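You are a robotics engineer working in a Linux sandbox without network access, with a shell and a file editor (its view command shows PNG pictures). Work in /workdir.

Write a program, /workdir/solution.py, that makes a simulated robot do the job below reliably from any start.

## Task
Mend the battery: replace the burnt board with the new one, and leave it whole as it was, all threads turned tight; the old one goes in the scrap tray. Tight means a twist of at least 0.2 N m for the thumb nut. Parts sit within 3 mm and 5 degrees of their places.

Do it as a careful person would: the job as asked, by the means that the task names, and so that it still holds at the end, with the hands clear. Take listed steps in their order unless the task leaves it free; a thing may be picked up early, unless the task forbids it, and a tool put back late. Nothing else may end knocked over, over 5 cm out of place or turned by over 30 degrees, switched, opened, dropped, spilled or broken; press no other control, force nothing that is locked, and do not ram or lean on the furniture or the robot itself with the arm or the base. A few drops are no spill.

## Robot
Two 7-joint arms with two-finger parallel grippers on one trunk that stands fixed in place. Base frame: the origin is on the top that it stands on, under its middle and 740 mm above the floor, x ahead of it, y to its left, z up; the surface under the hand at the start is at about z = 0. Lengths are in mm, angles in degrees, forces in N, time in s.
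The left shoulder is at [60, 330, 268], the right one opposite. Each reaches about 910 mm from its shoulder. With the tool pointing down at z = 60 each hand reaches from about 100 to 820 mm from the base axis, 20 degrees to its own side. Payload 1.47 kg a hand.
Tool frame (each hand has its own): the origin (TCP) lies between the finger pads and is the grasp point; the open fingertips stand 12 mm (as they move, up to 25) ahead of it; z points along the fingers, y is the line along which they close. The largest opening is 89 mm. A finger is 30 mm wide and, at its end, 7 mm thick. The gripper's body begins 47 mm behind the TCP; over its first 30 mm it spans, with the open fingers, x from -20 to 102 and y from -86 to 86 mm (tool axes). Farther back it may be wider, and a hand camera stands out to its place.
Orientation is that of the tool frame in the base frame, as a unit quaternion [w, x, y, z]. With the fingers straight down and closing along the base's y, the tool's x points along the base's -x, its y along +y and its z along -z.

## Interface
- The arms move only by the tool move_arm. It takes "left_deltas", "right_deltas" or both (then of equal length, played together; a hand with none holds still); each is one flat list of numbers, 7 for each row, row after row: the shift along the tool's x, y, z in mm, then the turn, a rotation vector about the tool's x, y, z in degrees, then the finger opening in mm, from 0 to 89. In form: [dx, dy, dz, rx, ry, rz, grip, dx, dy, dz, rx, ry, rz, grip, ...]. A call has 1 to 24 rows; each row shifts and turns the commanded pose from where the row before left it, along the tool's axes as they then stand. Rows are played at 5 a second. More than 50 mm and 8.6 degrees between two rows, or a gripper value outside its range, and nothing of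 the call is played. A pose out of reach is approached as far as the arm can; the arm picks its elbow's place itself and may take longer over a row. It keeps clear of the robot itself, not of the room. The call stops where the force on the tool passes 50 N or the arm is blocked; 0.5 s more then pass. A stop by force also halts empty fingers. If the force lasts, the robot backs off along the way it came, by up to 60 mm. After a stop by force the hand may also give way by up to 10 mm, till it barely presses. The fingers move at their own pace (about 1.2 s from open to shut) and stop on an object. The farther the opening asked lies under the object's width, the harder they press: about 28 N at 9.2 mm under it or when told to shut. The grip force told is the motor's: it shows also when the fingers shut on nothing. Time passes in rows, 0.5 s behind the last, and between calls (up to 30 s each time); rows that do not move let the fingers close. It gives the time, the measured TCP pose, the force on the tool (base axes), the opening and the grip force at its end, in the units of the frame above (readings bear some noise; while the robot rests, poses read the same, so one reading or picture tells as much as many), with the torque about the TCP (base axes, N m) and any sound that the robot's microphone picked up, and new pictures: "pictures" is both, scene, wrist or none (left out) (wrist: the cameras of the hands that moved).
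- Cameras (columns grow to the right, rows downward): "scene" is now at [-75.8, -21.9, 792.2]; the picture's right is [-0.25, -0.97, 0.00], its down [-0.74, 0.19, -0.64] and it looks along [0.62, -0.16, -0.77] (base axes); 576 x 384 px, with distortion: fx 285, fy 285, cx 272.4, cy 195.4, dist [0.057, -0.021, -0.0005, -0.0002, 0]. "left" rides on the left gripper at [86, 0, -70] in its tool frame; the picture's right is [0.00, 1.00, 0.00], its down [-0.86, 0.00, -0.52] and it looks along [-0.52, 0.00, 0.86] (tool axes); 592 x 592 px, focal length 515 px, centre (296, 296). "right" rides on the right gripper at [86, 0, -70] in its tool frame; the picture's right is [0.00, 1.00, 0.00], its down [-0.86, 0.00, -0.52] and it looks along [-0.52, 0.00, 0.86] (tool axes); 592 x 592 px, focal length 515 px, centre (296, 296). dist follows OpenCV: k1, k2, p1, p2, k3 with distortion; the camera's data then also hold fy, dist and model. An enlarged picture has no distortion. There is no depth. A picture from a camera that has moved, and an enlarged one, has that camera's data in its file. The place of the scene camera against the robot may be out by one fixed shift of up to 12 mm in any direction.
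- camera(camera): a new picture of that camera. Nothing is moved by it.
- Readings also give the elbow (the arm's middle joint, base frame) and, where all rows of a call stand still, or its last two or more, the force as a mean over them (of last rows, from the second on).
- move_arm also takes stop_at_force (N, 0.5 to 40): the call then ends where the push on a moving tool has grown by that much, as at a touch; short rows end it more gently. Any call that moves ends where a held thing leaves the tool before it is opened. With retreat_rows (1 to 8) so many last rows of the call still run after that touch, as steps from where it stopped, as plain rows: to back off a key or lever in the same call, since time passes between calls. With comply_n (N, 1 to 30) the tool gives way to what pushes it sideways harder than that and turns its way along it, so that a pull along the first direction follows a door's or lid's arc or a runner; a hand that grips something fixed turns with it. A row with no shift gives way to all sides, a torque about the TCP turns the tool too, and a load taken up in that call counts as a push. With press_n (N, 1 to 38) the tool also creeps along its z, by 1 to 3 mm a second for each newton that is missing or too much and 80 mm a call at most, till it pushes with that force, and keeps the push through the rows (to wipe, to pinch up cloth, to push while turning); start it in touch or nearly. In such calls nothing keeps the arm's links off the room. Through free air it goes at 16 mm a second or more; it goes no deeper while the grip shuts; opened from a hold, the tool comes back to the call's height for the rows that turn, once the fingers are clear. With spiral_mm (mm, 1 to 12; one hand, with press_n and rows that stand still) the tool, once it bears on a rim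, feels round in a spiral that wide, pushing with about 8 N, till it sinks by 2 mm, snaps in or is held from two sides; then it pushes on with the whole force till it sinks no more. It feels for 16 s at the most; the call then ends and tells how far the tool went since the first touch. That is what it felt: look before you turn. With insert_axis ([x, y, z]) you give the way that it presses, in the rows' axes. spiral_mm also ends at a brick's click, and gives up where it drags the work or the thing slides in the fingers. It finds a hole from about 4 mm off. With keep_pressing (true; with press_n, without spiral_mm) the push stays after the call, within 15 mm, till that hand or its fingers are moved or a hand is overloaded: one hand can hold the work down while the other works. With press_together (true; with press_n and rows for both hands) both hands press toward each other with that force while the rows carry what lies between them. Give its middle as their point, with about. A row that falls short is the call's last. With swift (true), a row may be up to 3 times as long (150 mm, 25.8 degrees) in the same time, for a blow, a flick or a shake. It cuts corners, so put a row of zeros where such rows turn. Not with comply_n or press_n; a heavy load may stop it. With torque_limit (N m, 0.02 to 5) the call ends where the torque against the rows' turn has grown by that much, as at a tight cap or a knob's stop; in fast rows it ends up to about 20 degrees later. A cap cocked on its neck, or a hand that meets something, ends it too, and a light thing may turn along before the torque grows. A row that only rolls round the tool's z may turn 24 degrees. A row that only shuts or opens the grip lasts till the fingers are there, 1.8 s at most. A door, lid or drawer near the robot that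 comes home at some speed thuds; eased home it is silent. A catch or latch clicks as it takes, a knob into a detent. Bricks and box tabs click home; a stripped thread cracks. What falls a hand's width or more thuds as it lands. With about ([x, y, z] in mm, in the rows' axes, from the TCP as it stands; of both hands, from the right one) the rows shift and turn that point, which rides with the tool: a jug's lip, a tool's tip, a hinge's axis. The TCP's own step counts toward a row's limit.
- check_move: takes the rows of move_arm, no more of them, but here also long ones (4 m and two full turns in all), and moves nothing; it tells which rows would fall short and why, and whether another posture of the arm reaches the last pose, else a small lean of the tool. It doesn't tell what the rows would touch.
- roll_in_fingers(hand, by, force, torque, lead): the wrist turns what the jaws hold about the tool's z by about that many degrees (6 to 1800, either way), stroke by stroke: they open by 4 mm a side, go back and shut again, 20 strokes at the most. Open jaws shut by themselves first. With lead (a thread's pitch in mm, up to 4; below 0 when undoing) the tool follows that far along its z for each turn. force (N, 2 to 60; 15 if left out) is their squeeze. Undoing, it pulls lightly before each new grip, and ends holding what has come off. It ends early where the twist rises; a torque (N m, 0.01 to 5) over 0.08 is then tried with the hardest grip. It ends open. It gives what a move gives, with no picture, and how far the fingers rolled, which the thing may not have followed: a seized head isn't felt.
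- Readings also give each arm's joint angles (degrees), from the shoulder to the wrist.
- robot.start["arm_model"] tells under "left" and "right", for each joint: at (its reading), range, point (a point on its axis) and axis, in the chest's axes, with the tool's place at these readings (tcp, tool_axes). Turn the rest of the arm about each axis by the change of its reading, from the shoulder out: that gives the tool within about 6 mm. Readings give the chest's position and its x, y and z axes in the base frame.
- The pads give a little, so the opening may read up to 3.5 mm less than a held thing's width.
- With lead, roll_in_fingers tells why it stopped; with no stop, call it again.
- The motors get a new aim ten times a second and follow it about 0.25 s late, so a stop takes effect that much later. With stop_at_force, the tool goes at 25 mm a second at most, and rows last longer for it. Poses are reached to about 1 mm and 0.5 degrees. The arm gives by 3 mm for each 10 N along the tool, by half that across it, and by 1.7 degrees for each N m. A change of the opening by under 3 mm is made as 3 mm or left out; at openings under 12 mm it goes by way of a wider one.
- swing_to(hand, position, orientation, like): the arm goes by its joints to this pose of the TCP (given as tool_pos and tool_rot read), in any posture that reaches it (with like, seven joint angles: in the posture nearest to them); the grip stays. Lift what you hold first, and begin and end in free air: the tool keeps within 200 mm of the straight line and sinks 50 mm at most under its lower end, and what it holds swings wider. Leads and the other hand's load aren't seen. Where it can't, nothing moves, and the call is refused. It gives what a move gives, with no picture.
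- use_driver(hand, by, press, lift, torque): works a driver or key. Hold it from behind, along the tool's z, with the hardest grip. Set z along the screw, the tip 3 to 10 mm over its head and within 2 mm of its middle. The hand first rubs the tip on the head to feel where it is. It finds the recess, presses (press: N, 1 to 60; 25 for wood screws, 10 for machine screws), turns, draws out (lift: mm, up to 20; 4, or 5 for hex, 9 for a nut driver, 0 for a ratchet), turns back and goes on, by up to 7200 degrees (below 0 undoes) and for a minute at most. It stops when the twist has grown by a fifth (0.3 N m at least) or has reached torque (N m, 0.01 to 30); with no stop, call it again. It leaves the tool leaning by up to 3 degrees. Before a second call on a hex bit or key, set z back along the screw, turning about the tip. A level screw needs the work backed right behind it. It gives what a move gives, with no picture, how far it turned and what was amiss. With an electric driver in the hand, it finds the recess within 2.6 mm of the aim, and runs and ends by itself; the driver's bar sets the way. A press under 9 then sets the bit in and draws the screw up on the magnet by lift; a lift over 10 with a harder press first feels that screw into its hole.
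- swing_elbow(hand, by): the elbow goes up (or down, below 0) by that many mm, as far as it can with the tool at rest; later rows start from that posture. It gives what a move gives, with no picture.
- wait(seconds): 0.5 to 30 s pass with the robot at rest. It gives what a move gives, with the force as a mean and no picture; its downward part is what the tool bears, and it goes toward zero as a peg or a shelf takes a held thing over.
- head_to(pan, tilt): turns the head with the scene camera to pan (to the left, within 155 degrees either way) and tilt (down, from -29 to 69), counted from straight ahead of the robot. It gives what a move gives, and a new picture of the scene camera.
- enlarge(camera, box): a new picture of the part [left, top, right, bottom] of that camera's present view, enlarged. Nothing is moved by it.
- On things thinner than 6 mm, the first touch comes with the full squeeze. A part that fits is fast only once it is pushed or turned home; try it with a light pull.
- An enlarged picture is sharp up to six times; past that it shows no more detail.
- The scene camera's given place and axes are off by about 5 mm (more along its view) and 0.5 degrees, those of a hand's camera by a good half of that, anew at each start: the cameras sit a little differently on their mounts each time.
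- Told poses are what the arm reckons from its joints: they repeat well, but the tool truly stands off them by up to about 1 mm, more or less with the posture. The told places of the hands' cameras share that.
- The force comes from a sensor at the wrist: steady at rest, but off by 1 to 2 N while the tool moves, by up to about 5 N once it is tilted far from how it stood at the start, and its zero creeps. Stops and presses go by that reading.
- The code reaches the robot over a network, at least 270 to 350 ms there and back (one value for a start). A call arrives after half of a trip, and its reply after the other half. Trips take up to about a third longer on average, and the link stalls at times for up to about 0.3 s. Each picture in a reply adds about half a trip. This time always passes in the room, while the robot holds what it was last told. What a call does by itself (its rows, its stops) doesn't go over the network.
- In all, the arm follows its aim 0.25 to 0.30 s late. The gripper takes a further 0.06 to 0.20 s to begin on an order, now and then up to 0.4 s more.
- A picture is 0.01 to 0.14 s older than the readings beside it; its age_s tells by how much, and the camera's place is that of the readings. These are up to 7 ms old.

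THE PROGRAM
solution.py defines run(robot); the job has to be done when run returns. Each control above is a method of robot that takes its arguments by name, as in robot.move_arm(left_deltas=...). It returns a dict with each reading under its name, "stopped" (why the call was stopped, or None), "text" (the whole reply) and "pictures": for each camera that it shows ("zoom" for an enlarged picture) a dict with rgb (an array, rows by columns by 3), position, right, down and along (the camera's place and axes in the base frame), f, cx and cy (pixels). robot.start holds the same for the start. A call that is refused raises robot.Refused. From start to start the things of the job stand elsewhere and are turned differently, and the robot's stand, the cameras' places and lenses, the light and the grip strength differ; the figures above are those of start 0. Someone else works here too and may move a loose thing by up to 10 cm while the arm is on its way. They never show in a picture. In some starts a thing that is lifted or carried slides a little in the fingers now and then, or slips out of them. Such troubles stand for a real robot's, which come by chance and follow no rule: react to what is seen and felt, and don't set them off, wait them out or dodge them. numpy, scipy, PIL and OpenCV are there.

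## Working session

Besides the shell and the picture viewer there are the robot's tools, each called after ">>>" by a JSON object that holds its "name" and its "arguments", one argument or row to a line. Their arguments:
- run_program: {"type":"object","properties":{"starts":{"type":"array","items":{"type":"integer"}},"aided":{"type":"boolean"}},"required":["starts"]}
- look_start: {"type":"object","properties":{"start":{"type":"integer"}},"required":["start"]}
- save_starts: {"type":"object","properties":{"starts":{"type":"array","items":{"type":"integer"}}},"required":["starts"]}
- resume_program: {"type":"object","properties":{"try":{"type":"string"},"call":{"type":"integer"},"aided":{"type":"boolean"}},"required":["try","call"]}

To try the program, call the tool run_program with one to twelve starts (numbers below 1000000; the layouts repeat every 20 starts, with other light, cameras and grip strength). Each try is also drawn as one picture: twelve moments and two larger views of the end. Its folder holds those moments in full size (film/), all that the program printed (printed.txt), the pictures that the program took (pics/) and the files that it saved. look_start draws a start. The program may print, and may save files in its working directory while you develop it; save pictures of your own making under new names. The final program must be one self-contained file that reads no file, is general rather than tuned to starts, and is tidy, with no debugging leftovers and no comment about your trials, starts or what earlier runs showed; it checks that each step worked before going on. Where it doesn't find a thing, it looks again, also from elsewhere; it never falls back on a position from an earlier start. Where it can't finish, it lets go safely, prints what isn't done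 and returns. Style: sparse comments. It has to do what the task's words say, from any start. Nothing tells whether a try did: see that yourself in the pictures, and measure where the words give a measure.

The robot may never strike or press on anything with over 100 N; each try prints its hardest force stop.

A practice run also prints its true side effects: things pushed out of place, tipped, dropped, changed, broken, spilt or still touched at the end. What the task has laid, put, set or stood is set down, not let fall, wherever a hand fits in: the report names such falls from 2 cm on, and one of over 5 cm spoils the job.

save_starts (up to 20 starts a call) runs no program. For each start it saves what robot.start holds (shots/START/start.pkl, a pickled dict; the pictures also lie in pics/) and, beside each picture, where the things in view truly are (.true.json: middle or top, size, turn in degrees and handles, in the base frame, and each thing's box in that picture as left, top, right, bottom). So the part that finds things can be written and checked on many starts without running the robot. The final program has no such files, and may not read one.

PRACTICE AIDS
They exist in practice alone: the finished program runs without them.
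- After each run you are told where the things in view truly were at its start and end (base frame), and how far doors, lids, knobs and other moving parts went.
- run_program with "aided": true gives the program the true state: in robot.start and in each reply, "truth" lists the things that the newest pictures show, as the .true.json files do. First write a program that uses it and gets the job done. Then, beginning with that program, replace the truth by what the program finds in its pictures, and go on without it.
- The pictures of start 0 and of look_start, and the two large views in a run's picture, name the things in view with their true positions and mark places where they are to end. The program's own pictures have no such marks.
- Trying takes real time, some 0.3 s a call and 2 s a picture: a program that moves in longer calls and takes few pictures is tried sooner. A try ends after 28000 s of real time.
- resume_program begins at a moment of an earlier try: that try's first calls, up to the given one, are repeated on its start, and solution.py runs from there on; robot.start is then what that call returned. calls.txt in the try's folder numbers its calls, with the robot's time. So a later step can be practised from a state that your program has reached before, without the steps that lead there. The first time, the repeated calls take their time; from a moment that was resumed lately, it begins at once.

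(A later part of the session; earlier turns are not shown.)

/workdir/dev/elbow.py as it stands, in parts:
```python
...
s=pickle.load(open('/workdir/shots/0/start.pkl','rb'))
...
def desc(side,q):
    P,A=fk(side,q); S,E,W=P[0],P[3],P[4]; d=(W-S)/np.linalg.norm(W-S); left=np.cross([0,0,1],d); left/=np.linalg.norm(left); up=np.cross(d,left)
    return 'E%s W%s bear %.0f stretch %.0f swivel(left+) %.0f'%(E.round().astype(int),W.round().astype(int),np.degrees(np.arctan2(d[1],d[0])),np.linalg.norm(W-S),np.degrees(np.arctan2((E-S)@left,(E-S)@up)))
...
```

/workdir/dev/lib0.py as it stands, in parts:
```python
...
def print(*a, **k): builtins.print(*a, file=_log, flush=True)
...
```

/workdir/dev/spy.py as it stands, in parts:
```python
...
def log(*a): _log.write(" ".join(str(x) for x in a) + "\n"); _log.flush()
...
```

```bash
cd /workdir && awk '/^== screw/{p=1} p' runs/027_start131/log.txt | grep -v "^   sight\|^      T" | sed -n 1,62p | cut -c1-420
```

```text
== screw a thumb nut on tight
   way thumb nut right 0.0 grip 180/0 (260.4 302.0 78.0|-90.0 0.0) rolls -125 -18 stretch 377 593 z 156
#223 check R ok
#224 move_ R  t508 n15 g60.0 p[320.7,41.8,97.3] yaw179.7 tilt0.2 q[21,10,33,130,-8,41,-119] F[-0.4,0.6,-0.3] Mz0.00 gap60.1/0 
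#225 move_ R {'pictures': 'wrist'} t509 n1 g60.0 p[320.8,41.8,97.5] yaw179.7 tilt0.2 q[21,10,33,130,-8,41,-119] F[-0.4,0.7,-0.4] Mz0.00 gap60.1/0 
   seen thumb nut 0.92 (320.2 40.4 0.0|0.0 0.0) 0
#226 move_ R  t511 n2 g36.0 p[321.2,41.3,63.2] yaw179.7 tilt0.2 q[22,15,31,131,-12,36,-115] F[-0.2,0.7,-0.2] Mz0.00 gap36.0/0 
#227 move_ R  t512 n2 g36.0 p[320.1,40.2,63.1] yaw-179.8 tilt0.4 q[22,14,31,132,-13,36,-115] F[-0.2,0.9,-0.6] Mz-0.01 gap36.0/0 
#228 move_ R  t513 n2 g36.0 p[320.2,40.4,63.1] yaw-179.8 tilt0.5 q[23,14,31,131,-13,37,-115] F[-0.2,0.6,-0.3] Mz0.00 gap36.0/0 
#229 move_ R  t515 n2 g36.0 p[320.2,40.2,63.0] yaw179.7 tilt0.2 q[22,14,32,131,-12,36,-115] F[-0.3,0.5,-0.2] Mz0.00 gap36.0/0 
#230 move_ R {'stop_at_force': 8} t517 n9 g36.0 p[320.1,40.6,26.7] yaw179.7 tilt0.2 q[25,20,28,131,-18,31,-111] F[-0.2,0.7,-0.3] Mz-0.01 gap36.0/0 
#231 move_ R  t519 n1 g13.2 p[320.3,40.6,26.8] yaw179.7 tilt0.2 q[24,20,28,131,-18,31,-111] F[0.0,0.7,-0.2] Mz-0.01 gap25.2/28 
#232 move_ R {'stop_at_force': 12} t521 n5 g13.2 p[320.8,40.7,46.8] yaw179.7 tilt0.2 q[23,17,30,131,-15,34,-113] F[-0.3,0.4,-0.6] Mz0.00 gap25.2/28 
#233 move_ R  t522 n2 g13.2 p[319.8,40.5,82.5] yaw179.8 tilt0.2 q[21,11,33,131,-10,39,-117] F[-0.3,0.6,-1.0] Mz0.00 gap25.2/28 
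#234 check R right hand would fall short: row 5, 6, 7 (row 5: the arm would meet the other arm; short by 39.0 mm and 1.0 degrees; another posture of the arm reaches the last pose)
#235 check R right hand would fall short: row 5, 6 (row 5: the arm would meet the other arm; short by 30.0 mm and 1.0 degrees; another posture of the arm reaches the last pose)
#236 check R right hand would fall short: row 5, 6, 7 (row 5: the arm would meet the other arm; short by 48.0 mm and 1.0 degrees; another posture of the arm reaches the last pose)
#237 check R right hand would fall short: row 6, 7 (row 6: the arm would meet the other arm; short by 32.0 mm and 0.0 degrees; another posture of the arm reaches the last pose)
#238 check R ok
#239 move_ R  t526 n3 g13.2 p[321.3,41.0,97.3] yaw179.8 tilt0.1 q[20,9,34,130,-8,41,-118] F[0.1,0.6,-0.5] Mz0.00 gap25.2/28 
#240 move_ R {'pictures': 'wrist'} t527 n1 g13.2 p[321.2,41.0,97.2] yaw179.8 tilt0.1 q[20,9,34,130,-8,41,-118] F[-0.1,0.7,-0.5] Mz-0.01 gap25.2/28 
   in hand thumb nut [ 0.2  -0.77  0.09] [0.08 0.02 0.  ] 0.92 1 (321.0 41.8 70.3|-0.2 0.0)
#241 move_ R  t528 n3 g13.2 p[320.8,40.6,41.3] yaw179.8 tilt0.1 q[23,18,31,132,-16,33,-112] F[-0.1,0.9,-0.8] Mz-0.01 gap25.2/28 
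#242 move_ R  t530 n2 g13.2 p[320.3,39.2,42.5] yaw179.8 tilt0.1 q[22,17,31,132,-16,33,-113] F[-0.1,0.7,-0.8] Mz0.01 gap25.2/28 
#243 move_ R  t531 n2 g13.2 p[320.4,39.4,42.4] yaw-179.7 tilt0.1 q[22,17,31,132,-16,33,-113] F[-0.1,0.8,-0.7] Mz0.01 gap25.2/28 
#244 move_ R  t532 n2 g13.2 p[320.8,38.1,41.0] yaw179.8 tilt0.1 q[22,17,31,132,-16,33,-113] F[-0.1,0.9,-0.9] Mz-0.01 gap25.2/28 
#245 move_ R {'stop_at_force': 4} t536 n12 g13.2 p[320.5,38.3,27.0] yaw179.8 tilt0.1 q[24,20,29,132,-18,31,-111] F[-0.1,1.0,0.1] Mz0.00 gap25.2/28 stopped in row 12 (right hand): TOUCH
   put thumb nut [0. 0. 0.] height 0.09
#246 move_ R  t537 n1 g36.0 p[320.5,38.3,26.9] yaw179.8 tilt0.1 q[24,20,29,132,-18,31,-111] F[0.0,0.9,-0.3] Mz0.00 gap35.6/0 
#247 move_ R  t538 n3 g36.0 p[320.2,38.7,97.4] yaw179.8 tilt0.2 q[19,9,35,131,-8,41,-119] F[-0.2,0.8,-0.5] Mz0.00 gap35.6/0 
#248 move_ R  t540 n1 g60.0 p[320.2,38.9,97.4] yaw179.8 tilt0.1 q[19,9,35,131,-8,41,-119] F[0.0,1.1,-0.4] Mz0.00 gap59.6/0 
#249 move_ R {'pictures': 'wrist'} t541 n1 g60.0 p[320.2,38.9,97.4] yaw179.8 tilt0.1 q[19,9,35,131,-8,41,-119] F[-0.2,0.8,-0.5] Mz0.00 gap59.6/0 
   seen thumb nut 0.90 (320.2 39.2 0.1|0.0 0.0) 0
   way thumb nut right 0.0 grip 180/0 (260.4 302.0 78.0|-90.0 0.0) rolls -125 -18 stretch 376 593 z 156
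#250 check R ok
#251 move_ R  t543 n3 g60.0 p[320.9,40.2,97.5] yaw179.8 tilt0.1 q[19,9,35,130,-8,41,-118] F[0.1,0.6,-0.3] Mz0.00 gap59.6/0 
#252 move_ R {'pictures': 'wrist'} t544 n1 g60.0 p[320.9,40.2,97.5] yaw179.8 tilt0.1 q[19,9,35,130,-8,41,-118] F[0.1,0.9,-0.3] Mz0.00 gap59.6/0 
   seen thumb nut 0.96 (320.4 39.1 0.1|0.0 0.0) 0
#253 move_ R  t546 n2 g36.0 p[321.2,39.9,62.6] yaw179.8 tilt0.1 q[20,15,33,131,-13,36,-115] F[-0.1,0.7,-0.3] Mz0.00 gap35.6/0 
#254 move_ R  t547 n2 g36.0 p[321.1,39.9,63.6] yaw179.8 tilt0.1 q[20,14,33,131,-13,36,-115] F[-0.2,0.9,-0.3] Mz0.00 gap35.6/0 
#255 move_ R  t548 n2 g36.0 p[319.7,38.9,63.2] yaw-179.7 tilt0.4 q[21,14,33,131,-14,36,-115] F[-0.1,0.9,-0.4] Mz-0.01 gap35.6/0 
#256 move_ R  t550 n2 g36.0 p[320.8,39.1,63.3] yaw179.8 tilt0.1 q[20,14,33,131,-13,36,-115] F[-0.1,0.5,-0.3] Mz0.00 gap35.6/0 
#257 move_ R {'stop_at_force': 8} t552 n9 g36.0 p[320.7,38.5,26.6] yaw179.8 tilt0.1 q[23,20,30,132,-19,31,-111] F[0.2,0.9,0.0] Mz0.00 gap35.6/0 
#258 move_ R  t554 n1 g13.2 p[320.8,38.6,26.7] yaw179.8 tilt0.1 q[23,20,30,132,-19,31,-111] F[0.0,1.1,0.1] Mz0.01 gap25.2/28 
#259 move_ R {'stop_at_force': 12} t556 n5 g13.2 p[320.7,38.2,47.0] yaw179.8 tilt0.1 q[21,17,32,132,-16,34,-113] F[-0.1,0.8,-0.6] Mz-0.02 gap25.2/28 
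#260 move_ R  t558 n2 g13.2 p[320.0,38.9,81.7] yaw179.8 tilt0.1 q[19,11,35,131,-10,39,-117] F[-0.1,1.1,-0.9] Mz-0.01 gap25.2/28 
#261 check R right hand would fall short: row 5, 6, 7 (row 5: the arm would meet the other arm; short by 38.0 mm and 1.0 degrees; another posture of the arm reaches the last pose)
#262 check R right hand would fall short: row 5, 6 (row 5: the arm would meet the other arm; short by 30.0 mm and 1.0 degrees; another posture of the arm reaches the last pose)
#263 check R right hand would fall short: row 5, 6, 7 (row 5: the arm would meet the other arm; short by 48.0 mm and 1.0 degrees; another posture of the arm reaches the last pose)
#264 check R right hand would fall short: row 6, 7 (row 6: the arm would meet the other arm; short by 31.0 mm and 0.0 degrees; another posture of the arm reaches the last pose)
#265 check R ok
#266 move_ R  t561 n3 g13.2 p[320.9,41.4,97.2] yaw179.8 tilt0.1 q[18,10,36,130,-8,41,-118] F[0.1,0.9,-1.0] Mz-0.01 gap25.2/28 
#267 move_ R {'pictures': 'wrist'} t562 n1 g13.2 p[320.9,41.3,97.2] yaw179.8 tilt0.1 q[18,10,36,130,-8,41,-118] F[0.2,0.8,-0.8] Mz-0.01 gap25.2/28 
   in hand thumb nut [ 0.43 -0.56  0.24] [ 0.1  -0.22  0.  ] 0.88 1 (320.5 41.9 70.4|-0.2 0.2)
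#268 move_ R  t564 n3 g13.2 p[320.5,40.1,41.6] yaw179.9 tilt0.1 q[21,18,32,131,-17,33,-112] F[0.1,1.1,-0.7] Mz-0.01 gap25.2/28 
#269 move_ R  t565 n2 g13.2 p[320.5,39.9,41.7] yaw179.8 tilt0.5 q[21,18,32,132,-18,33,-111] F[0.0,1.0,-0.5] Mz0.00 gap25.2/28 
#270 move_ R  t566 n2 g13.2 p[320.9,39.4,41.8] yaw-179.9 tilt0.3 q[21,18,32,132,-18,33,-112] F[0.0,1.0,-0.6] Mz0.01 gap25.2/28 
#271 move_ R  t568 n2 g13.2 p[321.0,39.4,41.8] yaw-179.9 tilt0.3 q[21,18,32,132,-18,33,-112] F[0.2,0.9,-0.9] Mz0.01 gap25.2/28 
#272 move_ R {'stop_at_force': 4} t571 n12 g13.2 p[320.6,40.3,26.5] yaw-179.9 tilt0.3 q[22,20,30,131,-20,31,-110] F[-0.2,0.9,0.0] Mz-0.01 gap25.2/29 stopped in row 12 (right hand): TOUCH
   put thumb nut [0. 0. 0.] height -0.26
#273 move_ R  t573 n1 g36.0 p[320.1,38.8,26.6] yaw-179.9 tilt0.3 q[22,20,31,132,-20,31,-110] F[0.1,0.8,-0.2] Mz-0.01 gap36.4/0 
#274 move_ R  t574 n3 g36.0 p[320.2,39.4,96.6] yaw-179.9 tilt0.0 q[17,10,37,130,-9,41,-118] F[-0.1,1.0,-0.3] Mz-0.02 gap36.4/0 
```

View /workdir/runs/027_start131/film.png

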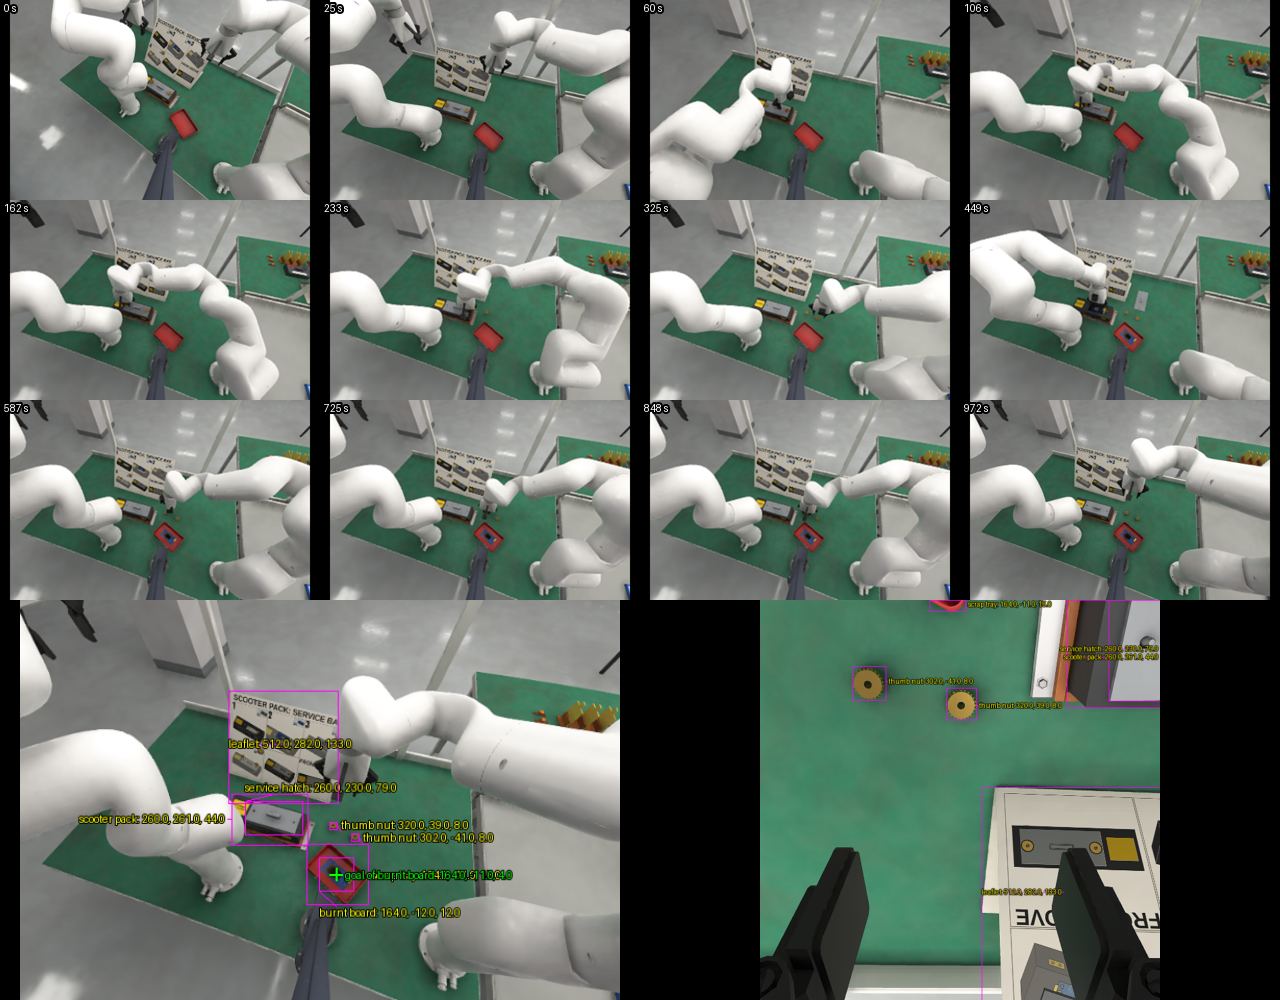

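```bash
cd /workdir && grep -n " L \|check R" runs/027_start131/log.txt | grep -v "check . ok" | sed 's/F\[.*gap/gap/' | cut -c1-260 | awk 'NR<=100' | grep -v "stop_at\|pictures" | sed -n '8,24p;52,75p'; echo; sed -n 1,30p dev/swivel.py; cat dev/elbow.py
```

```text
34:#25 move_ L  t48 n7 g89.0 p[263.5,150.1,179.6] yaw-76.4 tilt0.3 q[2,-46,36,156,27,66,-59] gap88.8/0 
36:#27 swing L {'by': 300} t50 n0 g p[263.9,150.8,180.1] yaw-76.4 tilt0.3 q[22,-39,17,157,13,61,-46] gap88.8/0 left hand out of reach, approached as far as the arm can: row 1
38:#29 move_ L  t55 n16 g89.0 p[267.7,290.7,180.0] yaw24.2 tilt0.1 q[-11,-58,19,166,17,72,18] gap88.8/0 
41:#32 move_ L  t59 n7 g89.0 p[264.4,170.3,179.9] yaw67.0 tilt0.3 q[-12,-58,44,157,38,75,70] gap88.8/0 
44:#34 swing L {'by': 300} t62 n0 g p[264.3,170.6,179.5] yaw66.9 tilt0.1 q[27,-42,10,160,7,61,98] gap88.8/0 left hand out of reach, approached as far as the arm can: row 1
46:#36 move_ L  t67 n17 g89.0 p[220.5,521.2,578.6] yaw154.9 tilt0.4 q[-11,-23,-20,74,-9,127,118] gap88.8/0 
311:#175 move_ L  t416 n17 g60.0 p[194.3,485.5,96.0] yaw54.7 tilt25.0 q[18,-48,-70,154,-36,78,39] gap60.1/0 
328:#177 move_ L  t419 n2 g36.0 p[176.7,473.2,66.7] yaw53.6 tilt23.6 q[14,-49,-73,160,-42,74,39] gap36.0/0 
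329:#178 move_ L  t420 n2 g36.0 p[175.1,473.8,65.4] yaw53.7 tilt22.9 q[13,-49,-72,161,-43,74,39] gap36.0/0 
330:#179 move_ L  t422 n2 g36.0 p[174.3,473.9,66.5] yaw54.3 tilt23.3 q[13,-49,-72,161,-42,74,39] gap36.0/0 
331:#180 move_ L  t423 n2 g36.0 p[175.1,474.2,66.6] yaw53.7 tilt23.6 q[14,-49,-73,161,-42,74,38] gap36.0/0 
333:#182 move_ L  t427 n1 g17.0 p[166.6,463.1,33.0] yaw53.7 tilt23.6 q[15,-45,-80,164,-47,67,39] gap30.0/28 
336:#184 move_ L  t430 n2 g17.0 p[166.5,463.1,88.5] yaw53.7 tilt23.6 q[8,-53,-65,162,-39,80,39] gap30.0/28 
338:#185 swing L {'by': 300} t432 n0 g p[166.6,462.8,88.1] yaw53.8 tilt23.7 q[-44,-26,-7,165,-2,64,4] gap30.0/28 left hand out of reach, approached as far as the arm can: row 1
341:#187 move_ L  t436 n11 g17.0 p[293.9,228.1,146.8] yaw-0.1 tilt24.7 q[-9,-17,25,145,13,74,7] gap30.0/28 
347:#189 move_ L  t439 n3 g17.0 p[263.5,230.3,113.7] yaw-0.3 tilt23.7 q[-7,-20,26,154,16,68,6] gap30.0/27 
349:#190 move_ L  t440 n2 g17.0 p[262.6,229.5,113.7] yaw-0.3 tilt23.8 q[-7,-20,26,154,16,68,6] gap30.0/28 
719:#372 check R right hand would fall short: row 5, 6 (row 5: the arm would meet the other arm; short by 24.0 mm and 1.0 degrees; another posture of the arm reaches the last pose)
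720:#373 check R right hand would fall short: row 5, 6, 7 (row 5: the arm would meet the other arm; short by 45.0 mm and 1.0 degrees; another posture of the arm reaches the last pose)
721:#374 check R right hand would fall short: row 6, 7 (row 6: the arm would meet the other arm; short by 26.0 mm and 0.0 degrees; another posture of the arm reaches the last pose)
770:#398 check R right hand would fall short: row 9, 10, 11 (row 9: the arm would meet the other arm; short by 20.0 mm and 18.0 degrees; another posture of the arm reaches the last pose)
771:#399 check R right hand would fall short: row 9, 10, 11 (row 9: the arm would meet the other arm; short by 18.0 mm and 15.0 degrees; another posture of the arm reaches the last pose)
772:#400 check R right hand would fall short: row 9, 10, 11 (row 9: the arm would meet the other arm; short by 23.0 mm and 21.0 degrees; another posture of the arm reaches the last pose)
773:#401 check R right hand would fall short: row 10, 11 (row 10: the arm would meet the other arm; short by 28.0 mm and 0.0 degrees; another posture of the arm reaches the last pose)
822:#424 check R right hand would fall short: row 5, 6, 7 (row 5: the arm would meet the other arm; short by 38.0 mm and 1.0 degrees; another posture of the arm reaches the last pose)
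823:#425 check R right hand would fall short: row 5, 6 (row 5: the arm would meet the other arm; short by 29.0 mm and 1.0 degrees; another posture of the arm reaches the last pose)
824:#426 check R right hand would fall short: row 5, 6, 7 (row 5: the arm would meet the other arm; short by 48.0 mm and 1.0 degrees; another posture of the arm reaches the last pose)
825:#427 check R right hand would fall short: row 6, 7 (row 6: the arm would meet the other arm; short by 31.0 mm and 0.0 degrees; another posture of the arm reaches the last pose)
873:#450 check R right hand would fall short: row 5, 6, 7 (row 5: the arm would meet the other arm; short by 38.0 mm and 1.0 degrees; another posture of the arm reaches the last pose)
874:#451 check R right hand would fall short: row 5, 6 (row 5: the arm would meet the other arm; short by 29.0 mm and 1.0 degrees; another posture of the arm reaches the last pose)
875:#452 check R right hand would fall short: row 5, 6, 7 (row 5: the arm would meet the other arm; short by 48.0 mm and 1.0 degrees; another posture of the arm reaches the last pose)
876:#453 check R right hand would fall short: row 6, 7 (row 6: the arm would meet the other arm; short by 29.0 mm and 0.0 degrees; another posture of the arm reaches the last pose)
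925:#476 check R right hand would fall short: row 9, 10, 11 (row 9: the arm would meet the other arm; short by 18.0 mm and 16.0 degrees; another posture of the arm reaches the last pose)
926:#477 check R right hand would fall short: row 9, 10, 11 (row 9: the arm would meet the other arm; short by 16.0 mm and 14.0 degrees; another posture of the arm reaches the last pose)
927:#478 check R right hand would fall short: row 9, 10, 11 (row 9: the arm would meet the other arm; short by 22.0 mm and 19.0 degrees; another posture of the arm reaches the last pose)
928:#479 check R right hand would fall short: row 10, 11 (row 10: the arm would meet the other arm; short by 26.0 mm and 0.0 degrees; another posture of the arm reaches the last pose)
980:#504 check R right hand would fall short: row 5, 6 (row 5: the arm would meet the other arm; short by 33.0 mm and 1.0 degrees; another posture of the arm reaches the last pose)
981:#505 check R right hand would fall short: row 5, 6 (row 5: the arm would meet the other arm; short by 24.0 mm and 1.0 degrees; another posture of the arm reaches the last pose)
982:#506 check R right hand would fall short: row 5, 6, 7 (row 5: the arm would meet the other arm; short by 44.0 mm and 1.0 degrees; another posture of the arm reaches the last pose)
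983:#507 check R right hand would fall short: row 6, 7 (row 6: the arm would meet the other arm; short by 26.0 mm and 0.0 degrees; another posture of the arm reaches the last pose)
1030:#529 check R right hand would fall short: row 5, 6 (row 5: the arm would meet the other arm; short by 35.0 mm and 1.0 degrees; another posture of the arm reaches the last pose)

import sys,re,glob,numpy as np
sys.path.insert(0,'/workdir/dev')
from elbow import fk
def sw(side,q):
    P,A=fk(side,q); S,E,W=P[0],P[3],P[4]; d=(W-S)/np.linalg.norm(W-S); left=np.cross([0,0,1],d); left/=np.linalg.norm(left); up=np.cross(d,left)
    return np.degrees(np.arctan2((E-S)@left,(E-S)@up)),E
for pre in sys.argv[1:]:
  for f in sorted(glob.glob('/workdir/runs/%s*/log.txt'%pre)):
    o={'L':[],'R':[]}
    for l in open(f):
        m=re.match(r'#(\d+) move_ (.).* p\[(.*?)\].* q\[(.*?)\]',l)
        if m: s,E=sw('left' if m[2]=='L' else 'right',eval(m[4])); o[m[2]].append((s,E[2]))
    print(f.split('/')[3],*['%s first %4.0f min %4.0f max %4.0f last %4.0f lowE %3.0f |'%(k,v[0][0],min(x[0] for x in v),max(x[0] for x in v),v[-1][0],min(x[1] for x in v)) for k,v in o.items() if v])
import pickle,re,sys,glob,numpy as np
from scipy.spatial.transform import Rotation as Ro
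s=pickle.load(open('/workdir/shots/0/start.pkl','rb'))
def fk(side,q):
    m=s['arm_model'][side]; T=np.eye(4); P=[];A=[]
    for p,a,q0,qq in zip(m['point'],m['axis'],m['at'],q):
        p=np.array(p);a=np.array(a); P.append(T[:3,:3]@p+T[:3,3]+[0,0,268]); A.append(T[:3,:3]@a)
        R=Ro.from_rotvec(a*np.radians(qq-q0)).as_matrix(); M=np.eye(4); M[:3,:3]=R; M[:3,3]=p-R@p; T=T@M
    return np.array(P),np.array(A)
def desc(side,q):
    P,A=fk(side,q); S,E,W=P[0],P[3],P[4]; d=(W-S)/np.linalg.norm(W-S); left=np.cross([0,0,1],d); left/=np.linalg.norm(left); up=np.cross(d,left)
    return 'E%s W%s bear %.0f stretch %.0f swivel(left+) %.0f'%(E.round().astype(int),W.round().astype(int),np.degrees(np.arctan2(d[1],d[0])),np.linalg.norm(W-S),np.degrees(np.arctan2((E-S)@left,(E-S)@up)))
if __name__=='__main__':
    if sys.argv[1]=='starts':
        for i in map(int,sys.argv[2:]):
            t=pickle.load(open(f'/workdir/shots/{i}/start.pkl','rb'))
            for side in ('left','right'): print(i,side,desc(side,t[side+'_joint angles']))
    else:
        last={}
        for l in open(glob.glob('/workdir/runs/%s*/log.txt'%sys.argv[1])[0]):
            m=re.match(r'#(\d+) move_ (.).* p\[(.*?)\].* q\[(.*?)\]',l)
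            if m:
                side='left' if m[2]=='L' else 'right'; p=np.array(eval(m[3]))
                if side not in last or np.linalg.norm(p-last[side])>90: print(m[1],m[2],p.round(),m[4],desc(side,eval(m[4]))); last[side]=p
```

```bash
cd /workdir && awk '/^#(20[5-9]|21[0-9]|22[0-3]) /' runs/027_start131/log.txt | sed 's/F\[.*gap/gap/' | cut -c1-200; python3 - <<'EOF'
import sys; sys.path.insert(0,'dev')
from elbow import *
print(desc('left',[-11,-23,-20,74,-9,127,118]))
m=s['arm_model']['left']
for k in m: print(k, m[k])
EOF
grep -n "^#3[6-9] \|^#4[0-3] " runs/027_start131/log.txt | cut -c1-200; grep -h " L .*p\[" runs/025_start111/log.txt | grep "578\|57[0-9]\.[0-9]\]" | cut -c1-150
```

```text
#205 move_ R  t470 n2 g28.0 p[459.9,-39.1,66.7] yaw0.2 tilt0.4 q[29,18,6,122,-2,39,37] gap28.0/0 
#206 move_ R  t472 n2 g28.0 p[459.9,-39.0,66.7] yaw0.2 tilt0.3 q[29,18,6,122,-3,39,38] gap28.0/0 
#207 move_ R {'stop_at_force': 8} t474 n9 g28.0 p[459.7,-39.4,30.2] yaw0.2 tilt0.3 q[29,23,6,122,-4,34,39] gap28.0/0 
#208 move_ R  t476 n1 g0.0 p[459.7,-39.3,30.5] yaw0.7 tilt0.3 q[29,23,6,122,-4,34,38] gap12.0/28 
#209 move_ R {'stop_at_force': 12} t478 n5 g0.0 p[460.3,-38.5,50.8] yaw0.7 tilt0.1 q[29,20,6,122,-3,37,38] gap12.0/28 
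#210 move_ R  t479 n2 g0.0 p[459.5,-39.1,85.2] yaw0.7 tilt0.3 q[29,16,7,121,-3,42,37] gap12.0/28 
#211 check R ok
#212 move_ R  t485 n24 g0.0 p[262.0,231.2,169.6] yaw90.2 tilt0.2 q[50,29,24,89,-13,63,-11] gap12.0/28 
#213 move_ R {'pictures': 'wrist'} t486 n1 g0.0 p[262.1,231.4,170.1] yaw90.2 tilt0.2 q[50,29,24,89,-12,63,-11] gap12.0/28 
#214 move_ R  t488 n2 g0.0 p[261.7,231.0,135.9] yaw90.2 tilt0.2 q[50,31,23,92,-14,59,-11] gap12.0/28 
#215 move_ R  t489 n2 g0.0 p[261.0,230.9,136.2] yaw90.6 tilt0.6 q[51,31,23,92,-14,59,-11] gap12.0/28 
#216 move_ R  t491 n2 g0.0 p[260.4,229.6,135.1] yaw90.2 tilt0.2 q[50,31,24,93,-14,58,-11] gap12.0/28 
#217 move_ R  t492 n2 g0.0 p[260.4,230.7,135.1] yaw90.6 tilt0.5 q[51,31,23,92,-14,59,-11] gap12.0/28 
#218 move_ R {'stop_at_force': 4} t498 n22 g0.0 p[260.7,231.1,104.9] yaw90.6 tilt0.2 q[51,33,23,94,-15,55,-10] gap12.0/28 stopped in row 22 (right hand): TOUCH
#219 move_ R  t499 n1 g28.0 p[261.0,230.2,104.9] yaw90.6 tilt0.2 q[51,33,23,94,-15,55,-10] gap28.0/0 
#220 move_ R  t501 n3 g28.0 p[260.7,230.3,175.3] yaw90.6 tilt0.5 q[50,28,24,89,-13,64,-12] gap28.0/0 
#221 move_ R  t502 n1 g60.0 p[260.8,230.3,175.2] yaw90.6 tilt0.5 q[50,28,24,89,-13,64,-12] gap60.1/0 
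#222 move_ R {'pictures': 'wrist'} t503 n1 g60.0 p[260.8,230.3,175.2] yaw90.6 tilt0.5 q[50,28,24,89,-13,64,-12] gap60.1/0 
#223 check R ok
E[-11 334 557] W[165 476 825] bear 54 stretch 586 swivel(left+) 26
at [39.69, -12.27, -1.4, 105.81, -0.18, 86.48, -141.7]
range [[-175.0, 175.0], [-116.0, 118.0], [-175.0, 175.0], [-3.0, 181.0], [-175.0, 175.0], [-95.0, 178.0], [-175.0, 175.0]]
point [[60.0, 330.0, 0.0], [60.0, 330.0, 0.0], [12.1, 369.8, 286.3], [52.4, 338.0, 297.5], [324.5, 123.3, 353.6], [324.5, 123.3, 353.6], [384.0, 76.0, 256.6]]
axis [[0.0, 0.0, -1.0], [0.6387, 0.7695, 0.0], [0.1635, -0.1357, -0.9772], [0.6201, 0.7845, -0.0052], [-0.7828, 0.6192, 0.0619], [0.6203, 0.7844, -0.002], [0.0017, 0.0013, 1.0]]
slides [False, False, False, False, False, False, False]
tcp [383.7, 75.8, 106.8]
tool_axes [[-1.0, 0.0007, 0.0017], [0.0007, 1.0, -0.0013], [-0.0017, -0.0013, -1.0]]
46:#36 move_ L  t67 n17 g89.0 p[220.5,521.2,578.6] yaw154.9 tilt0.4 q[-11,-23,-20,74,-9,127,118] F[-0.2,0.2,-0.2] Mz0.00 gap88.8/0 
47:#37 check R ok
48:#38 move_ R  t73 n24 g89.0 p[303.3,173.2,272.2] yaw176.4 tilt0.2 q[46,17,21,88,-6,75,-108] F[0.3,0.4,-0.1] Mz0.00 gap88.8/0 
49:#39 move_ R  t75 n4 g89.0 p[260.7,249.9,240.2] yaw-178.9 tilt0.2 q[54,30,22,75,-11,76,-103] F[-0.1,-0.1,0.2] Mz0.00 gap88.8/0 
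50:#40 move_ R {'pictures': 'wrist'} t76 n1 g89.0 p[260.6,249.8,239.7] yaw-178.9 tilt0.1 q[54,30,22,76,-11,75,-103] F[-0.4,0.0,0.1] Mz0.00 gap88.8/0 
51:#41 check R ok
52:#42 move_ R  t78 n5 g89.0 p[260.5,309.6,179.4] yaw177.5 tilt0.4 q[61,46,20,59,-15,76,-98] F[-0.3,-0.3,0.1] Mz-0.01 gap88.8/0 
53:#43 move_ R {'pictures': 'wrist'} t79 n1 g89.0 p[260.8,309.5,179.8] yaw177.5 tilt0.4 q[61,46,20,59,-15,76,-98] F[-0.3,-0.1,0.0] Mz-0.02 gap88.8/0 
#38 move_ L  t75 n17 g89.0 p[220.1,520.9,579.0] yaw154.9 tilt0.1 q[0,-25,-24,74,-13,128,123] F[-0.2,0.1,0.2] Mz0.00 gap88.9/0 
#159 move_ L  t366 n17 g60.0 p[220.6,520.5,578.7] yaw-28.7 tilt0.3 q[-5,-24,-22,74,-11,128,-62] F[-0.8,0.2,0.3] Mz0.00 gap59.8/0 
#232 move_ L  t501 n17 g60.0 p[220.6,519.9,578.6] yaw-13.1 tilt0.4 q[-4,-24,-22,74,-12,128,-46] F[-1.1,0.5,0.2] Mz0.00 gap59.8/0 
```

```bash
cd /workdir && awk '/^#(19[5-9]|20[0-4]) /' runs/027_start131/log.txt | sed 's/F\[.*gap/gap/' | cut -c1-200; python3 - <<'EOF'
import sys; sys.path.insert(0,'dev')
from elbow import *
import re
for l in open('runs/027_start131/log.txt'):
    m=re.match(r'#(\d+) (move_|swing) (.).* p\[(.*?)\].* q\[(.*?)\]',l)
    if m and (195<int(m[1])<203 or 46<int(m[1])<64): print(m[1],m[3],m[4],m[5],desc('left' if m[3]=='L' else 'right',eval(m[5])))
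EOF
```

```text
#195 move_ L  t451 n3 g36.0 p[291.0,230.9,147.3] yaw0.2 tilt23.7 q[-8,-19,24,147,13,74,7] gap36.0/0 
#196 move_ L  t452 n1 g60.0 p[291.0,230.9,147.2] yaw0.2 tilt23.7 q[-8,-19,24,147,13,74,7] gap60.1/0 
#197 move_ L {'pictures': 'wrist'} t453 n1 g60.0 p[291.0,230.9,147.2] yaw0.2 tilt23.7 q[-8,-19,24,147,13,74,7] gap60.1/0 
#198 check L ok
#199 move_ L  t459 n18 g60.0 p[219.8,521.4,577.7] yaw70.7 tilt0.3 q[-37,-21,-6,75,-2,126,24] gap60.1/0 
#200 check R ok
#201 move_ R  t465 n24 g60.0 p[460.5,-37.7,126.0] yaw0.2 tilt0.3 q[29,12,7,119,-2,48,37] gap60.1/0 
#202 move_ R  t466 n2 g60.0 p[461.3,-37.9,101.7] yaw0.2 tilt0.2 q[29,14,6,120,-2,44,37] gap60.1/0 
#203 move_ R {'pictures': 'wrist'} t468 n1 g60.0 p[461.3,-37.9,101.9] yaw0.2 tilt0.2 q[29,14,6,120,-2,44,37] gap60.1/0 
#204 move_ R  t469 n2 g28.0 p[460.7,-38.0,67.8] yaw0.7 tilt0.3 q[29,18,6,121,-3,39,37] gap28.0/0 
48 R 260.6,289.7,180.1 70,39,1,69,0,71,35 E[ 136 -118  463] W[251 212 431] bear 71 stretch 597 swivel(left+) -1
49 R 260.6,289.6,180.1 70,39,1,69,0,71,35 E[ 136 -118  463] W[251 212 431] bear 71 stretch 597 swivel(left+) -1
51 R 260.5,169.5,180.4 77,15,-9,105,2,59,103 E[  96 -209  538] W[224 101 435] bear 69 stretch 491 swivel(left+) 2
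52 R 260.5,169.6,180.2 77,15,-9,105,2,59,103 E[  96 -209  538] W[224 101 435] bear 69 stretch 491 swivel(left+) 2
54 R 260.8,301.0,175.4 77,42,-8,64,5,73,116 E[ 120 -103  451] W[236 228 433] bear 73 stretch 608 swivel(left+) 6
56 R 260.6,301.0,175.5 77,42,-8,64,5,73,115 E[ 120 -103  451] W[236 228 433] bear 73 stretch 608 swivel(left+) 6
57 R 260.3,301.0,121.4 78,44,-9,70,7,65,115 E[118 -96 443] W[234 229 377] bear 73 stretch 595 swivel(left+) 6
58 R 260.5,301.3,99.3 78,46,-9,71,7,62,114 E[119 -90 434] W[235 230 350] bear 73 stretch 593 swivel(left+) 7
59 R 261.2,300.4,99.6 51,50,34,70,-28,66,-105 E[ 196 -115  423] W[258 224 358] bear 70 stretch 595 swivel(left+) -26
60 R 261.3,300.5,100.4 51,50,33,70,-28,66,-106 E[ 197 -116  423] W[264 222 355] bear 70 stretch 595 swivel(left+) -25
61 R 261.3,300.5,100.8 51,50,34,70,-28,67,-106 E[ 196 -115  423] W[258 224 358] bear 70 stretch 595 swivel(left+) -26
62 R 260.9,300.3,101.9 51,50,34,70,-28,67,-106 E[ 196 -115  423] W[258 224 358] bear 70 stretch 595 swivel(left+) -26
63 R 261.0,300.6,102.7 51,50,34,70,-28,66,-106 E[ 196 -115  423] W[258 224 358] bear 70 stretch 595 swivel(left+) -26
196 L 291.0,230.9,147.2 -8,-19,24,147,13,74,7 E[ 13 302 561] W[322 242 404] bear -19 stretch 308 swivel(left+) -8
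197 L 291.0,230.9,147.2 -8,-19,24,147,13,74,7 E[ 13 302 561] W[322 242 404] bear -19 stretch 308 swivel(left+) -8
199 L 219.8,521.4,577.7 -37,-21,-6,75,-2,126,24 E[ 12 301 560] W[176 465 824] bear 49 stretch 583 swivel(left+) 7
201 R 460.5,-37.7,126.0 29,12,7,119,-2,48,37 E[ 155 -270  544] W[403 -85 378] bear 35 stretch 436 swivel(left+) -2
202 R 461.3,-37.9,101.7 29,14,6,120,-2,44,37 E[ 164 -266  540] W[408 -91 358] bear 35 stretch 431 swivel(left+) -1
```

```bash
cd /workdir && awk '/^#(7[0-9]|8[0-9]|9[0-9]|1[01][0-9]|12[0-9]|13[0-9]|14[0-4]) /{p=1} /^#145 /{p=0} p' runs/027_start116/log.txt | grep -v "^   sight\|check . ok" | sed 's/ q\[[^]]*\]//' | cut -c1-190
```

```text
#70 move_ R  t220 n24 g13.0 p[634.2,-90.0,150.7] yaw50.4 tilt0.1 F[0.0,0.5,-0.7] Mz0.00 gap13.1/0 stopped in row 14 (right hand): the held thing left the tool; the commanded pose is now the 
      T (service,[571,-40,79],0,0) (thumbn,[534,-137,13],-141,90)
   MISSING thumb nut
#71 move_ R  t221 n2 g13.0 p[634.0,-90.4,191.0] yaw50.6 tilt0.2 F[0.3,0.3,-0.6] Mz-0.01 gap13.1/0 
      T (thumbn,[507,-158,13],39,90)
#73 move_ R  t223 n3 g89.0 p[633.9,-90.3,239.9] yaw50.6 tilt0.2 F[0.1,0.4,-0.6] Mz-0.02 gap78.5/0 
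#74 move_ R {'pictures': 'wrist'} t224 n1 g89.0 p[634.0,-90.2,239.7] yaw50.6 tilt0.2 F[0.2,0.4,-0.7] Mz-0.01 gap88.7/0 
   seen thumb nut 0.85 (511.5 -157.1 -0.0|127.1 0.0) 2
   way thumb nut right 7.9 grip 0/35 (640.0 -260.0 0.0|-120.0 0.0) rolls -118 118 stretch 471 462 z 94
#76 move_ R  t230 n15 g60.0 p[539.1,-193.7,87.7] yaw127.0 tilt35.0 F[0.2,0.2,-0.9] Mz0.02 gap60.0/0 
#77 move_ R {'pictures': 'wrist'} t231 n1 g60.0 p[539.2,-193.6,88.1] yaw127.2 tilt34.9 F[0.2,0.2,-1.0] Mz0.02 gap60.0/0 
   seen thumb nut 0.85 (508.5 -159.7 0.0|128.2 0.0) 2
#78 move_ R  t232 n2 g36.0 p[524.3,-181.0,60.0] yaw128.2 tilt34.9 F[0.1,0.3,-0.7] Mz0.02 gap35.9/0 
#79 move_ R  t234 n2 g36.0 p[525.2,-179.7,59.9] yaw128.2 tilt34.9 F[-0.1,0.3,-0.9] Mz0.00 gap35.9/0 
#80 move_ R  t235 n2 g36.0 p[524.2,-180.1,60.8] yaw128.3 tilt35.5 F[0.1,0.3,-0.9] Mz0.01 gap35.9/0 
#81 move_ R  t236 n2 g36.0 p[524.3,-180.6,60.1] yaw128.1 tilt34.9 F[0.3,0.1,-0.8] Mz0.01 gap35.9/0 
#82 move_ R {'stop_at_force': 8} t239 n9 g36.0 p[517.9,-170.7,43.4] yaw128.2 tilt34.9 F[-0.3,0.2,1.4] Mz0.00 gap35.9/0 stopped in row 8 (right hand): TOUCH
      T (thumbn,[540,-161,8],-19,5)
#83 move_ R  t240 n1 g36.0 p[517.7,-170.6,43.4] yaw128.2 tilt34.9 F[-0.3,0.4,1.2] Mz0.00 gap35.9/0 
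#84 move_ R  t241 n3 g36.0 p[541.9,-203.0,99.9] yaw128.2 tilt34.9 F[0.3,0.3,-1.0] Mz0.03 gap35.9/0 
      T (thumbn,[540,-161,8],-19,0)
   MISSING thumb nut
#85 move_ R  t243 n2 g36.0 p[542.5,-202.8,140.7] yaw128.2 tilt34.8 F[0.0,0.3,-1.0] Mz0.00 gap35.9/0 
#87 move_ R  t245 n8 g89.0 p[508.3,-159.3,240.0] yaw137.9 tilt0.1 F[0.6,0.0,-0.6] Mz0.00 gap88.3/0 
#88 move_ R {'pictures': 'wrist'} t246 n1 g89.0 p[508.5,-159.4,239.9] yaw137.9 tilt0.2 F[0.5,0.2,-0.8] Mz0.00 gap88.3/0 
   seen thumb nut 0.89 (508.5 -159.2 -0.0|128.5 0.0) 2
   way thumb nut right 8.8 grip 0/35 (640.0 -260.0 0.0|-120.0 0.0) rolls -120 118 stretch 471 462 z 94
#90 move_ R  t252 n9 g60.0 p[536.3,-195.8,86.7] yaw128.2 tilt35.1 F[0.0,0.3,-0.4] Mz0.00 gap59.7/0 
#91 move_ R {'pictures': 'wrist'} t253 n1 g60.0 p[536.4,-195.7,87.1] yaw128.3 tilt35.1 F[0.0,0.4,-0.6] Mz0.02 gap59.7/0 
   seen thumb nut 0.87 (508.5 -159.4 -0.0|127.8 0.0) 2
#92 move_ R  t255 n2 g36.0 p[524.4,-180.3,59.6] yaw127.7 tilt35.0 F[0.3,0.3,-1.1] Mz0.03 gap35.5/0 
#93 move_ R  t256 n2 g36.0 p[524.5,-180.4,59.7] yaw127.7 tilt35.0 F[0.5,0.2,-1.1] Mz0.03 gap35.5/0 
#94 move_ R  t257 n2 g36.0 p[524.4,-179.4,60.8] yaw127.9 tilt35.0 F[0.4,0.4,-0.9] Mz0.03 gap35.5/0 
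#95 move_ R  t259 n2 g36.0 p[524.4,-180.4,59.6] yaw127.7 tilt35.0 F[0.2,0.5,-0.9] Mz0.02 gap35.5/0 
#96 move_ R {'stop_at_force': 8} t261 n9 g36.0 p[517.8,-170.4,43.5] yaw128.1 tilt34.9 F[-0.2,0.0,0.6] Mz0.00 gap35.5/0 stopped in row 8 (right hand): TOUCH
      T (thumbn,[541,-161,7],-18,0)
#97 move_ R  t262 n1 g36.0 p[517.1,-170.3,43.2] yaw128.2 tilt34.9 F[0.2,1.1,1.6] Mz0.02 gap35.5/0 
      T (thumbn,[541,-161,8],-18,3)
#98 move_ R  t264 n3 g36.0 p[541.6,-203.0,99.9] yaw128.1 tilt35.1 F[0.2,0.6,-0.9] Mz0.03 gap35.5/0 
      T (thumbn,[541,-162,8],-18,0)
   MISSING thumb nut
#99 move_ R  t265 n2 g36.0 p[541.5,-202.3,139.9] yaw128.1 tilt35.0 F[0.1,0.3,-1.0] Mz0.02 gap35.5/0 
#101 move_ R  t268 n8 g89.0 p[508.1,-159.2,239.3] yaw138.1 tilt0.1 F[0.3,0.5,-0.7] Mz-0.01 gap88.7/0 
#102 move_ R {'pictures': 'wrist'} t269 n1 g89.0 p[508.3,-159.3,239.0] yaw137.9 tilt0.1 F[0.4,0.5,-0.8] Mz0.00 gap88.7/0 
   seen thumb nut 0.91 (508.4 -159.0 -0.0|128.6 0.0) 2
   way thumb nut right 10.0 grip 180/-20 (640.0 -260.0 0.0|0.0 0.0) rolls 64 10 stretch 440 396 z 90
#104 move_ R  t277 n24 g60.0 p[526.7,-182.0,148.9] yaw-51.6 tilt19.7 F[0.0,0.4,-0.7] Mz0.01 gap60.0/0 
#105 move_ R  t279 n3 g60.0 p[526.7,-182.4,95.5] yaw-51.4 tilt19.7 F[0.2,0.4,-0.7] Mz0.01 gap60.0/0 
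#106 move_ R {'pictures': 'wrist'} t280 n1 g60.0 p[526.7,-182.3,95.7] yaw-51.4 tilt19.8 F[0.2,0.5,-0.8] Mz0.02 gap60.0/0 
   seen thumb nut 0.56 (508.8 -159.4 -0.1|125.7 0.0) 2
#107 move_ R  t282 n2 g36.0 p[519.5,-174.4,63.2] yaw-54.2 tilt20.2 F[0.0,0.2,-0.4] Mz-0.01 gap35.9/0 
#108 move_ R  t283 n2 g36.0 p[519.0,-174.2,64.1] yaw-54.5 tilt20.0 F[0.0,0.4,-1.0] Mz0.00 gap35.9/0 
#109 move_ R  t284 n2 g36.0 p[520.4,-173.8,64.1] yaw-54.2 tilt19.7 F[0.0,0.3,-0.9] Mz-0.01 gap35.9/0 
#110 move_ R  t286 n2 g36.0 p[519.3,-175.3,65.3] yaw-54.5 tilt20.0 F[0.3,0.4,-1.0] Mz0.01 gap35.9/0 
#111 move_ R {'stop_at_force': 8} t288 n9 g36.0 p[515.9,-167.5,42.8] yaw-54.5 tilt19.9 F[-0.2,-0.2,0.6] Mz-0.01 gap35.9/0 stopped in row 9 (right hand): TOUCH
      T (thumbn,[542,-161,7],-18,0)
#112 move_ R  t289 n1 g36.0 p[515.5,-167.6,42.7] yaw-54.6 tilt19.9 F[0.8,0.3,1.6] Mz-0.02 gap35.9/0 
      T (thumbn,[542,-161,8],-18,1)
#113 move_ R  t291 n3 g36.0 p[528.8,-188.6,108.0] yaw-54.5 tilt20.0 F[0.0,0.3,-0.9] Mz0.01 gap35.9/0 
      T (thumbn,[542,-161,8],-18,0)
   MISSING thumb nut
#114 move_ R  t292 n2 g36.0 p[528.7,-187.9,148.1] yaw-54.6 tilt19.9 F[0.2,0.3,-1.0] Mz0.01 gap35.9/0 
#116 move_ R  t295 n6 g89.0 p[508.9,-159.7,239.7] yaw-46.9 tilt0.0 F[0.3,0.5,-0.7] Mz0.00 gap88.7/0 
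#117 move_ R {'pictures': 'wrist'} t296 n1 g89.0 p[509.1,-159.8,239.6] yaw-46.9 tilt0.0 F[0.3,0.4,-0.7] Mz-0.02 gap88.7/0 
   seen thumb nut 0.87 (508.9 -159.0 0.0|127.4 0.0) 2
   way thumb nut right 11.2 grip -90/40 (640.0 -260.0 0.0|0.0 0.0) rolls -35 110 stretch 278 555 z 86
#119 move_ R  t303 n17 g60.0 p[466.8,-188.5,84.4] yaw37.3 tilt40.1 F[-0.5,-0.1,-0.6] Mz-0.05 gap60.0/0 
#120 move_ R {'pictures': 'wrist'} t304 n1 g60.0 p[466.9,-188.3,84.5] yaw37.2 tilt40.1 F[-0.2,0.4,-0.8] Mz-0.05 gap60.0/0 
   seen thumb nut 0.85 (508.3 -159.6 0.1|128.4 0.0) 2
#121 move_ R  t306 n2 g25.5 p[484.3,-176.1,58.2] yaw38.3 tilt40.0 F[-0.1,0.3,-0.8] Mz-0.04 gap26.0/0 
#122 move_ R  t307 n2 g25.5 p[484.2,-176.3,59.2] yaw38.7 tilt39.7 F[-0.1,0.3,-0.8] Mz-0.04 gap26.0/0 
#123 move_ R  t308 n2 g25.5 p[484.2,-176.4,59.1] yaw38.2 tilt40.0 F[-0.1,0.2,-0.5] Mz-0.03 gap26.0/0 
#124 move_ R {'stop_at_force': 8} t311 n10 g25.5 p[502.9,-162.1,31.7] yaw38.3 tilt40.0 F[-0.2,0.5,-0.8] Mz-0.05 gap26.0/0 
      T (thumbn,[542,-161,7],-18,0)
#125 move_ R  t313 n1 g2.5 p[502.6,-162.0,31.6] yaw38.3 tilt40.0 F[-0.2,0.4,-0.8] Mz-0.03 gap14.8/28 
      T (thumbn,[507,-158,13],38,90) (thumbn,[542,-161,8],-18,0)
#126 move_ R {'stop_at_force': 12} t314 n5 g2.5 p[502.1,-161.9,51.7] yaw38.3 tilt40.0 F[-0.3,0.3,-1.3] Mz-0.06 gap14.8/28 
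      T (thumbn,[507,-158,33],38,90)
#127 move_ R  t316 n2 g2.5 p[502.4,-161.7,86.9] yaw38.5 tilt40.4 F[-0.3,0.2,-1.2] Mz-0.05 gap14.8/28 
      T (thumbn,[507,-157,68],38,90)
#128 swing R {'by': 300} t318 n0 g p[502.7,-161.7,87.0] yaw38.5 tilt40.4 F[-0.1,0.3,-1.2] Mz-0.05 gap14.8/29 right hand out of reach, approached as far as the arm can: row 1
#130 move_ R  t323 n21 g2.5 p[642.6,-208.8,84.5] yaw-89.8 tilt40.2 F[0.4,0.8,-0.7] Mz-0.04 gap14.8/28 
      T (thumbn,[642,-215,66],-90,90)
#131 move_ R {'pictures': 'wrist'} t324 n1 g2.5 p[642.5,-208.8,84.7] yaw-89.7 tilt40.2 F[0.3,0.6,-0.9] Mz-0.03 gap14.8/28 
#132 move_ R  t326 n3 g2.5 p[642.0,-253.8,45.4] yaw-89.7 tilt40.2 F[0.4,0.5,-0.7] Mz-0.03 gap14.8/28 
      T (thumbn,[642,-260,27],-90,90)
#133 move_ R  t328 n2 g2.5 p[642.0,-253.7,46.3] yaw-90.2 tilt40.1 F[0.4,0.7,-0.7] Mz-0.05 gap14.8/28 
      T (thumbn,[642,-260,28],-90,90)
#134 move_ R {'stop_at_force': 4} t331 n12 g2.5 p[642.1,-253.4,31.6] yaw-90.1 tilt40.1 F[0.0,0.5,0.5] Mz-0.04 gap14.8/27 stopped in row 12 (right hand): TOUCH
      T (thumbn,[642,-259,13],-90,90)
   put thumb nut [0. 0. 0.] height 0.20
#135 move_ R  t332 n1 g25.5 p[642.0,-253.4,31.5] yaw-90.1 tilt40.1 F[0.5,0.5,-0.2] Mz-0.06 gap25.6/0 
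      T (thumbn,[642,-257,13],-90,90)
#136 move_ R  t334 n3 g25.5 p[642.3,-209.0,85.6] yaw-90.0 tilt39.9 F[0.5,0.5,-0.4] Mz-0.06 gap25.6/0 
#137 move_ R  t335 n2 g25.5 p[641.5,-209.3,125.5] yaw-90.2 tilt40.0 F[0.6,0.4,-0.4] Mz-0.07 gap25.6/0 
#139 move_ R  t338 n8 g89.0 p[639.9,-259.3,240.3] yaw-100.7 tilt0.3 F[0.3,0.3,-0.8] Mz-0.01 gap88.7/0 
#140 move_ R {'pictures': 'wrist'} t339 n1 g89.0 p[639.9,-259.2,240.0] yaw-100.7 tilt0.2 F[0.4,0.5,-0.7] Mz-0.01 gap88.7/0 
   seen thumb nut 0.85 (639.5 -256.9 0.1|-0.7 0.0) 2
   way thumb nut right 1.6 grip 0/35 (640.0 -260.0 0.0|-120.0 0.0) rolls 13 118 stretch 384 462 z 94
#141 swing R {'by': 300} t342 n0 g p[640.0,-259.3,240.6] yaw-100.9 tilt0.1 F[0.6,0.3,-0.8] Mz-0.01 gap88.7/0 right hand out of reach, approached as far as the arm can: row 1
#143 move_ R  t347 n18 g60.0 p[594.3,-256.2,87.6] yaw-0.5 tilt35.0 F[-0.2,0.3,-0.5] Mz-0.03 gap60.0/0 
#144 move_ R {'pictures': 'wrist'} t348 n1 g60.0 p[594.2,-256.3,87.8] yaw-0.5 tilt35.0 F[-0.2,0.3,-0.5] Mz-0.04 gap60.0/0 
   seen thumb nut 0.87 (639.6 -256.9 0.1|-0.3 0.0) 2
```

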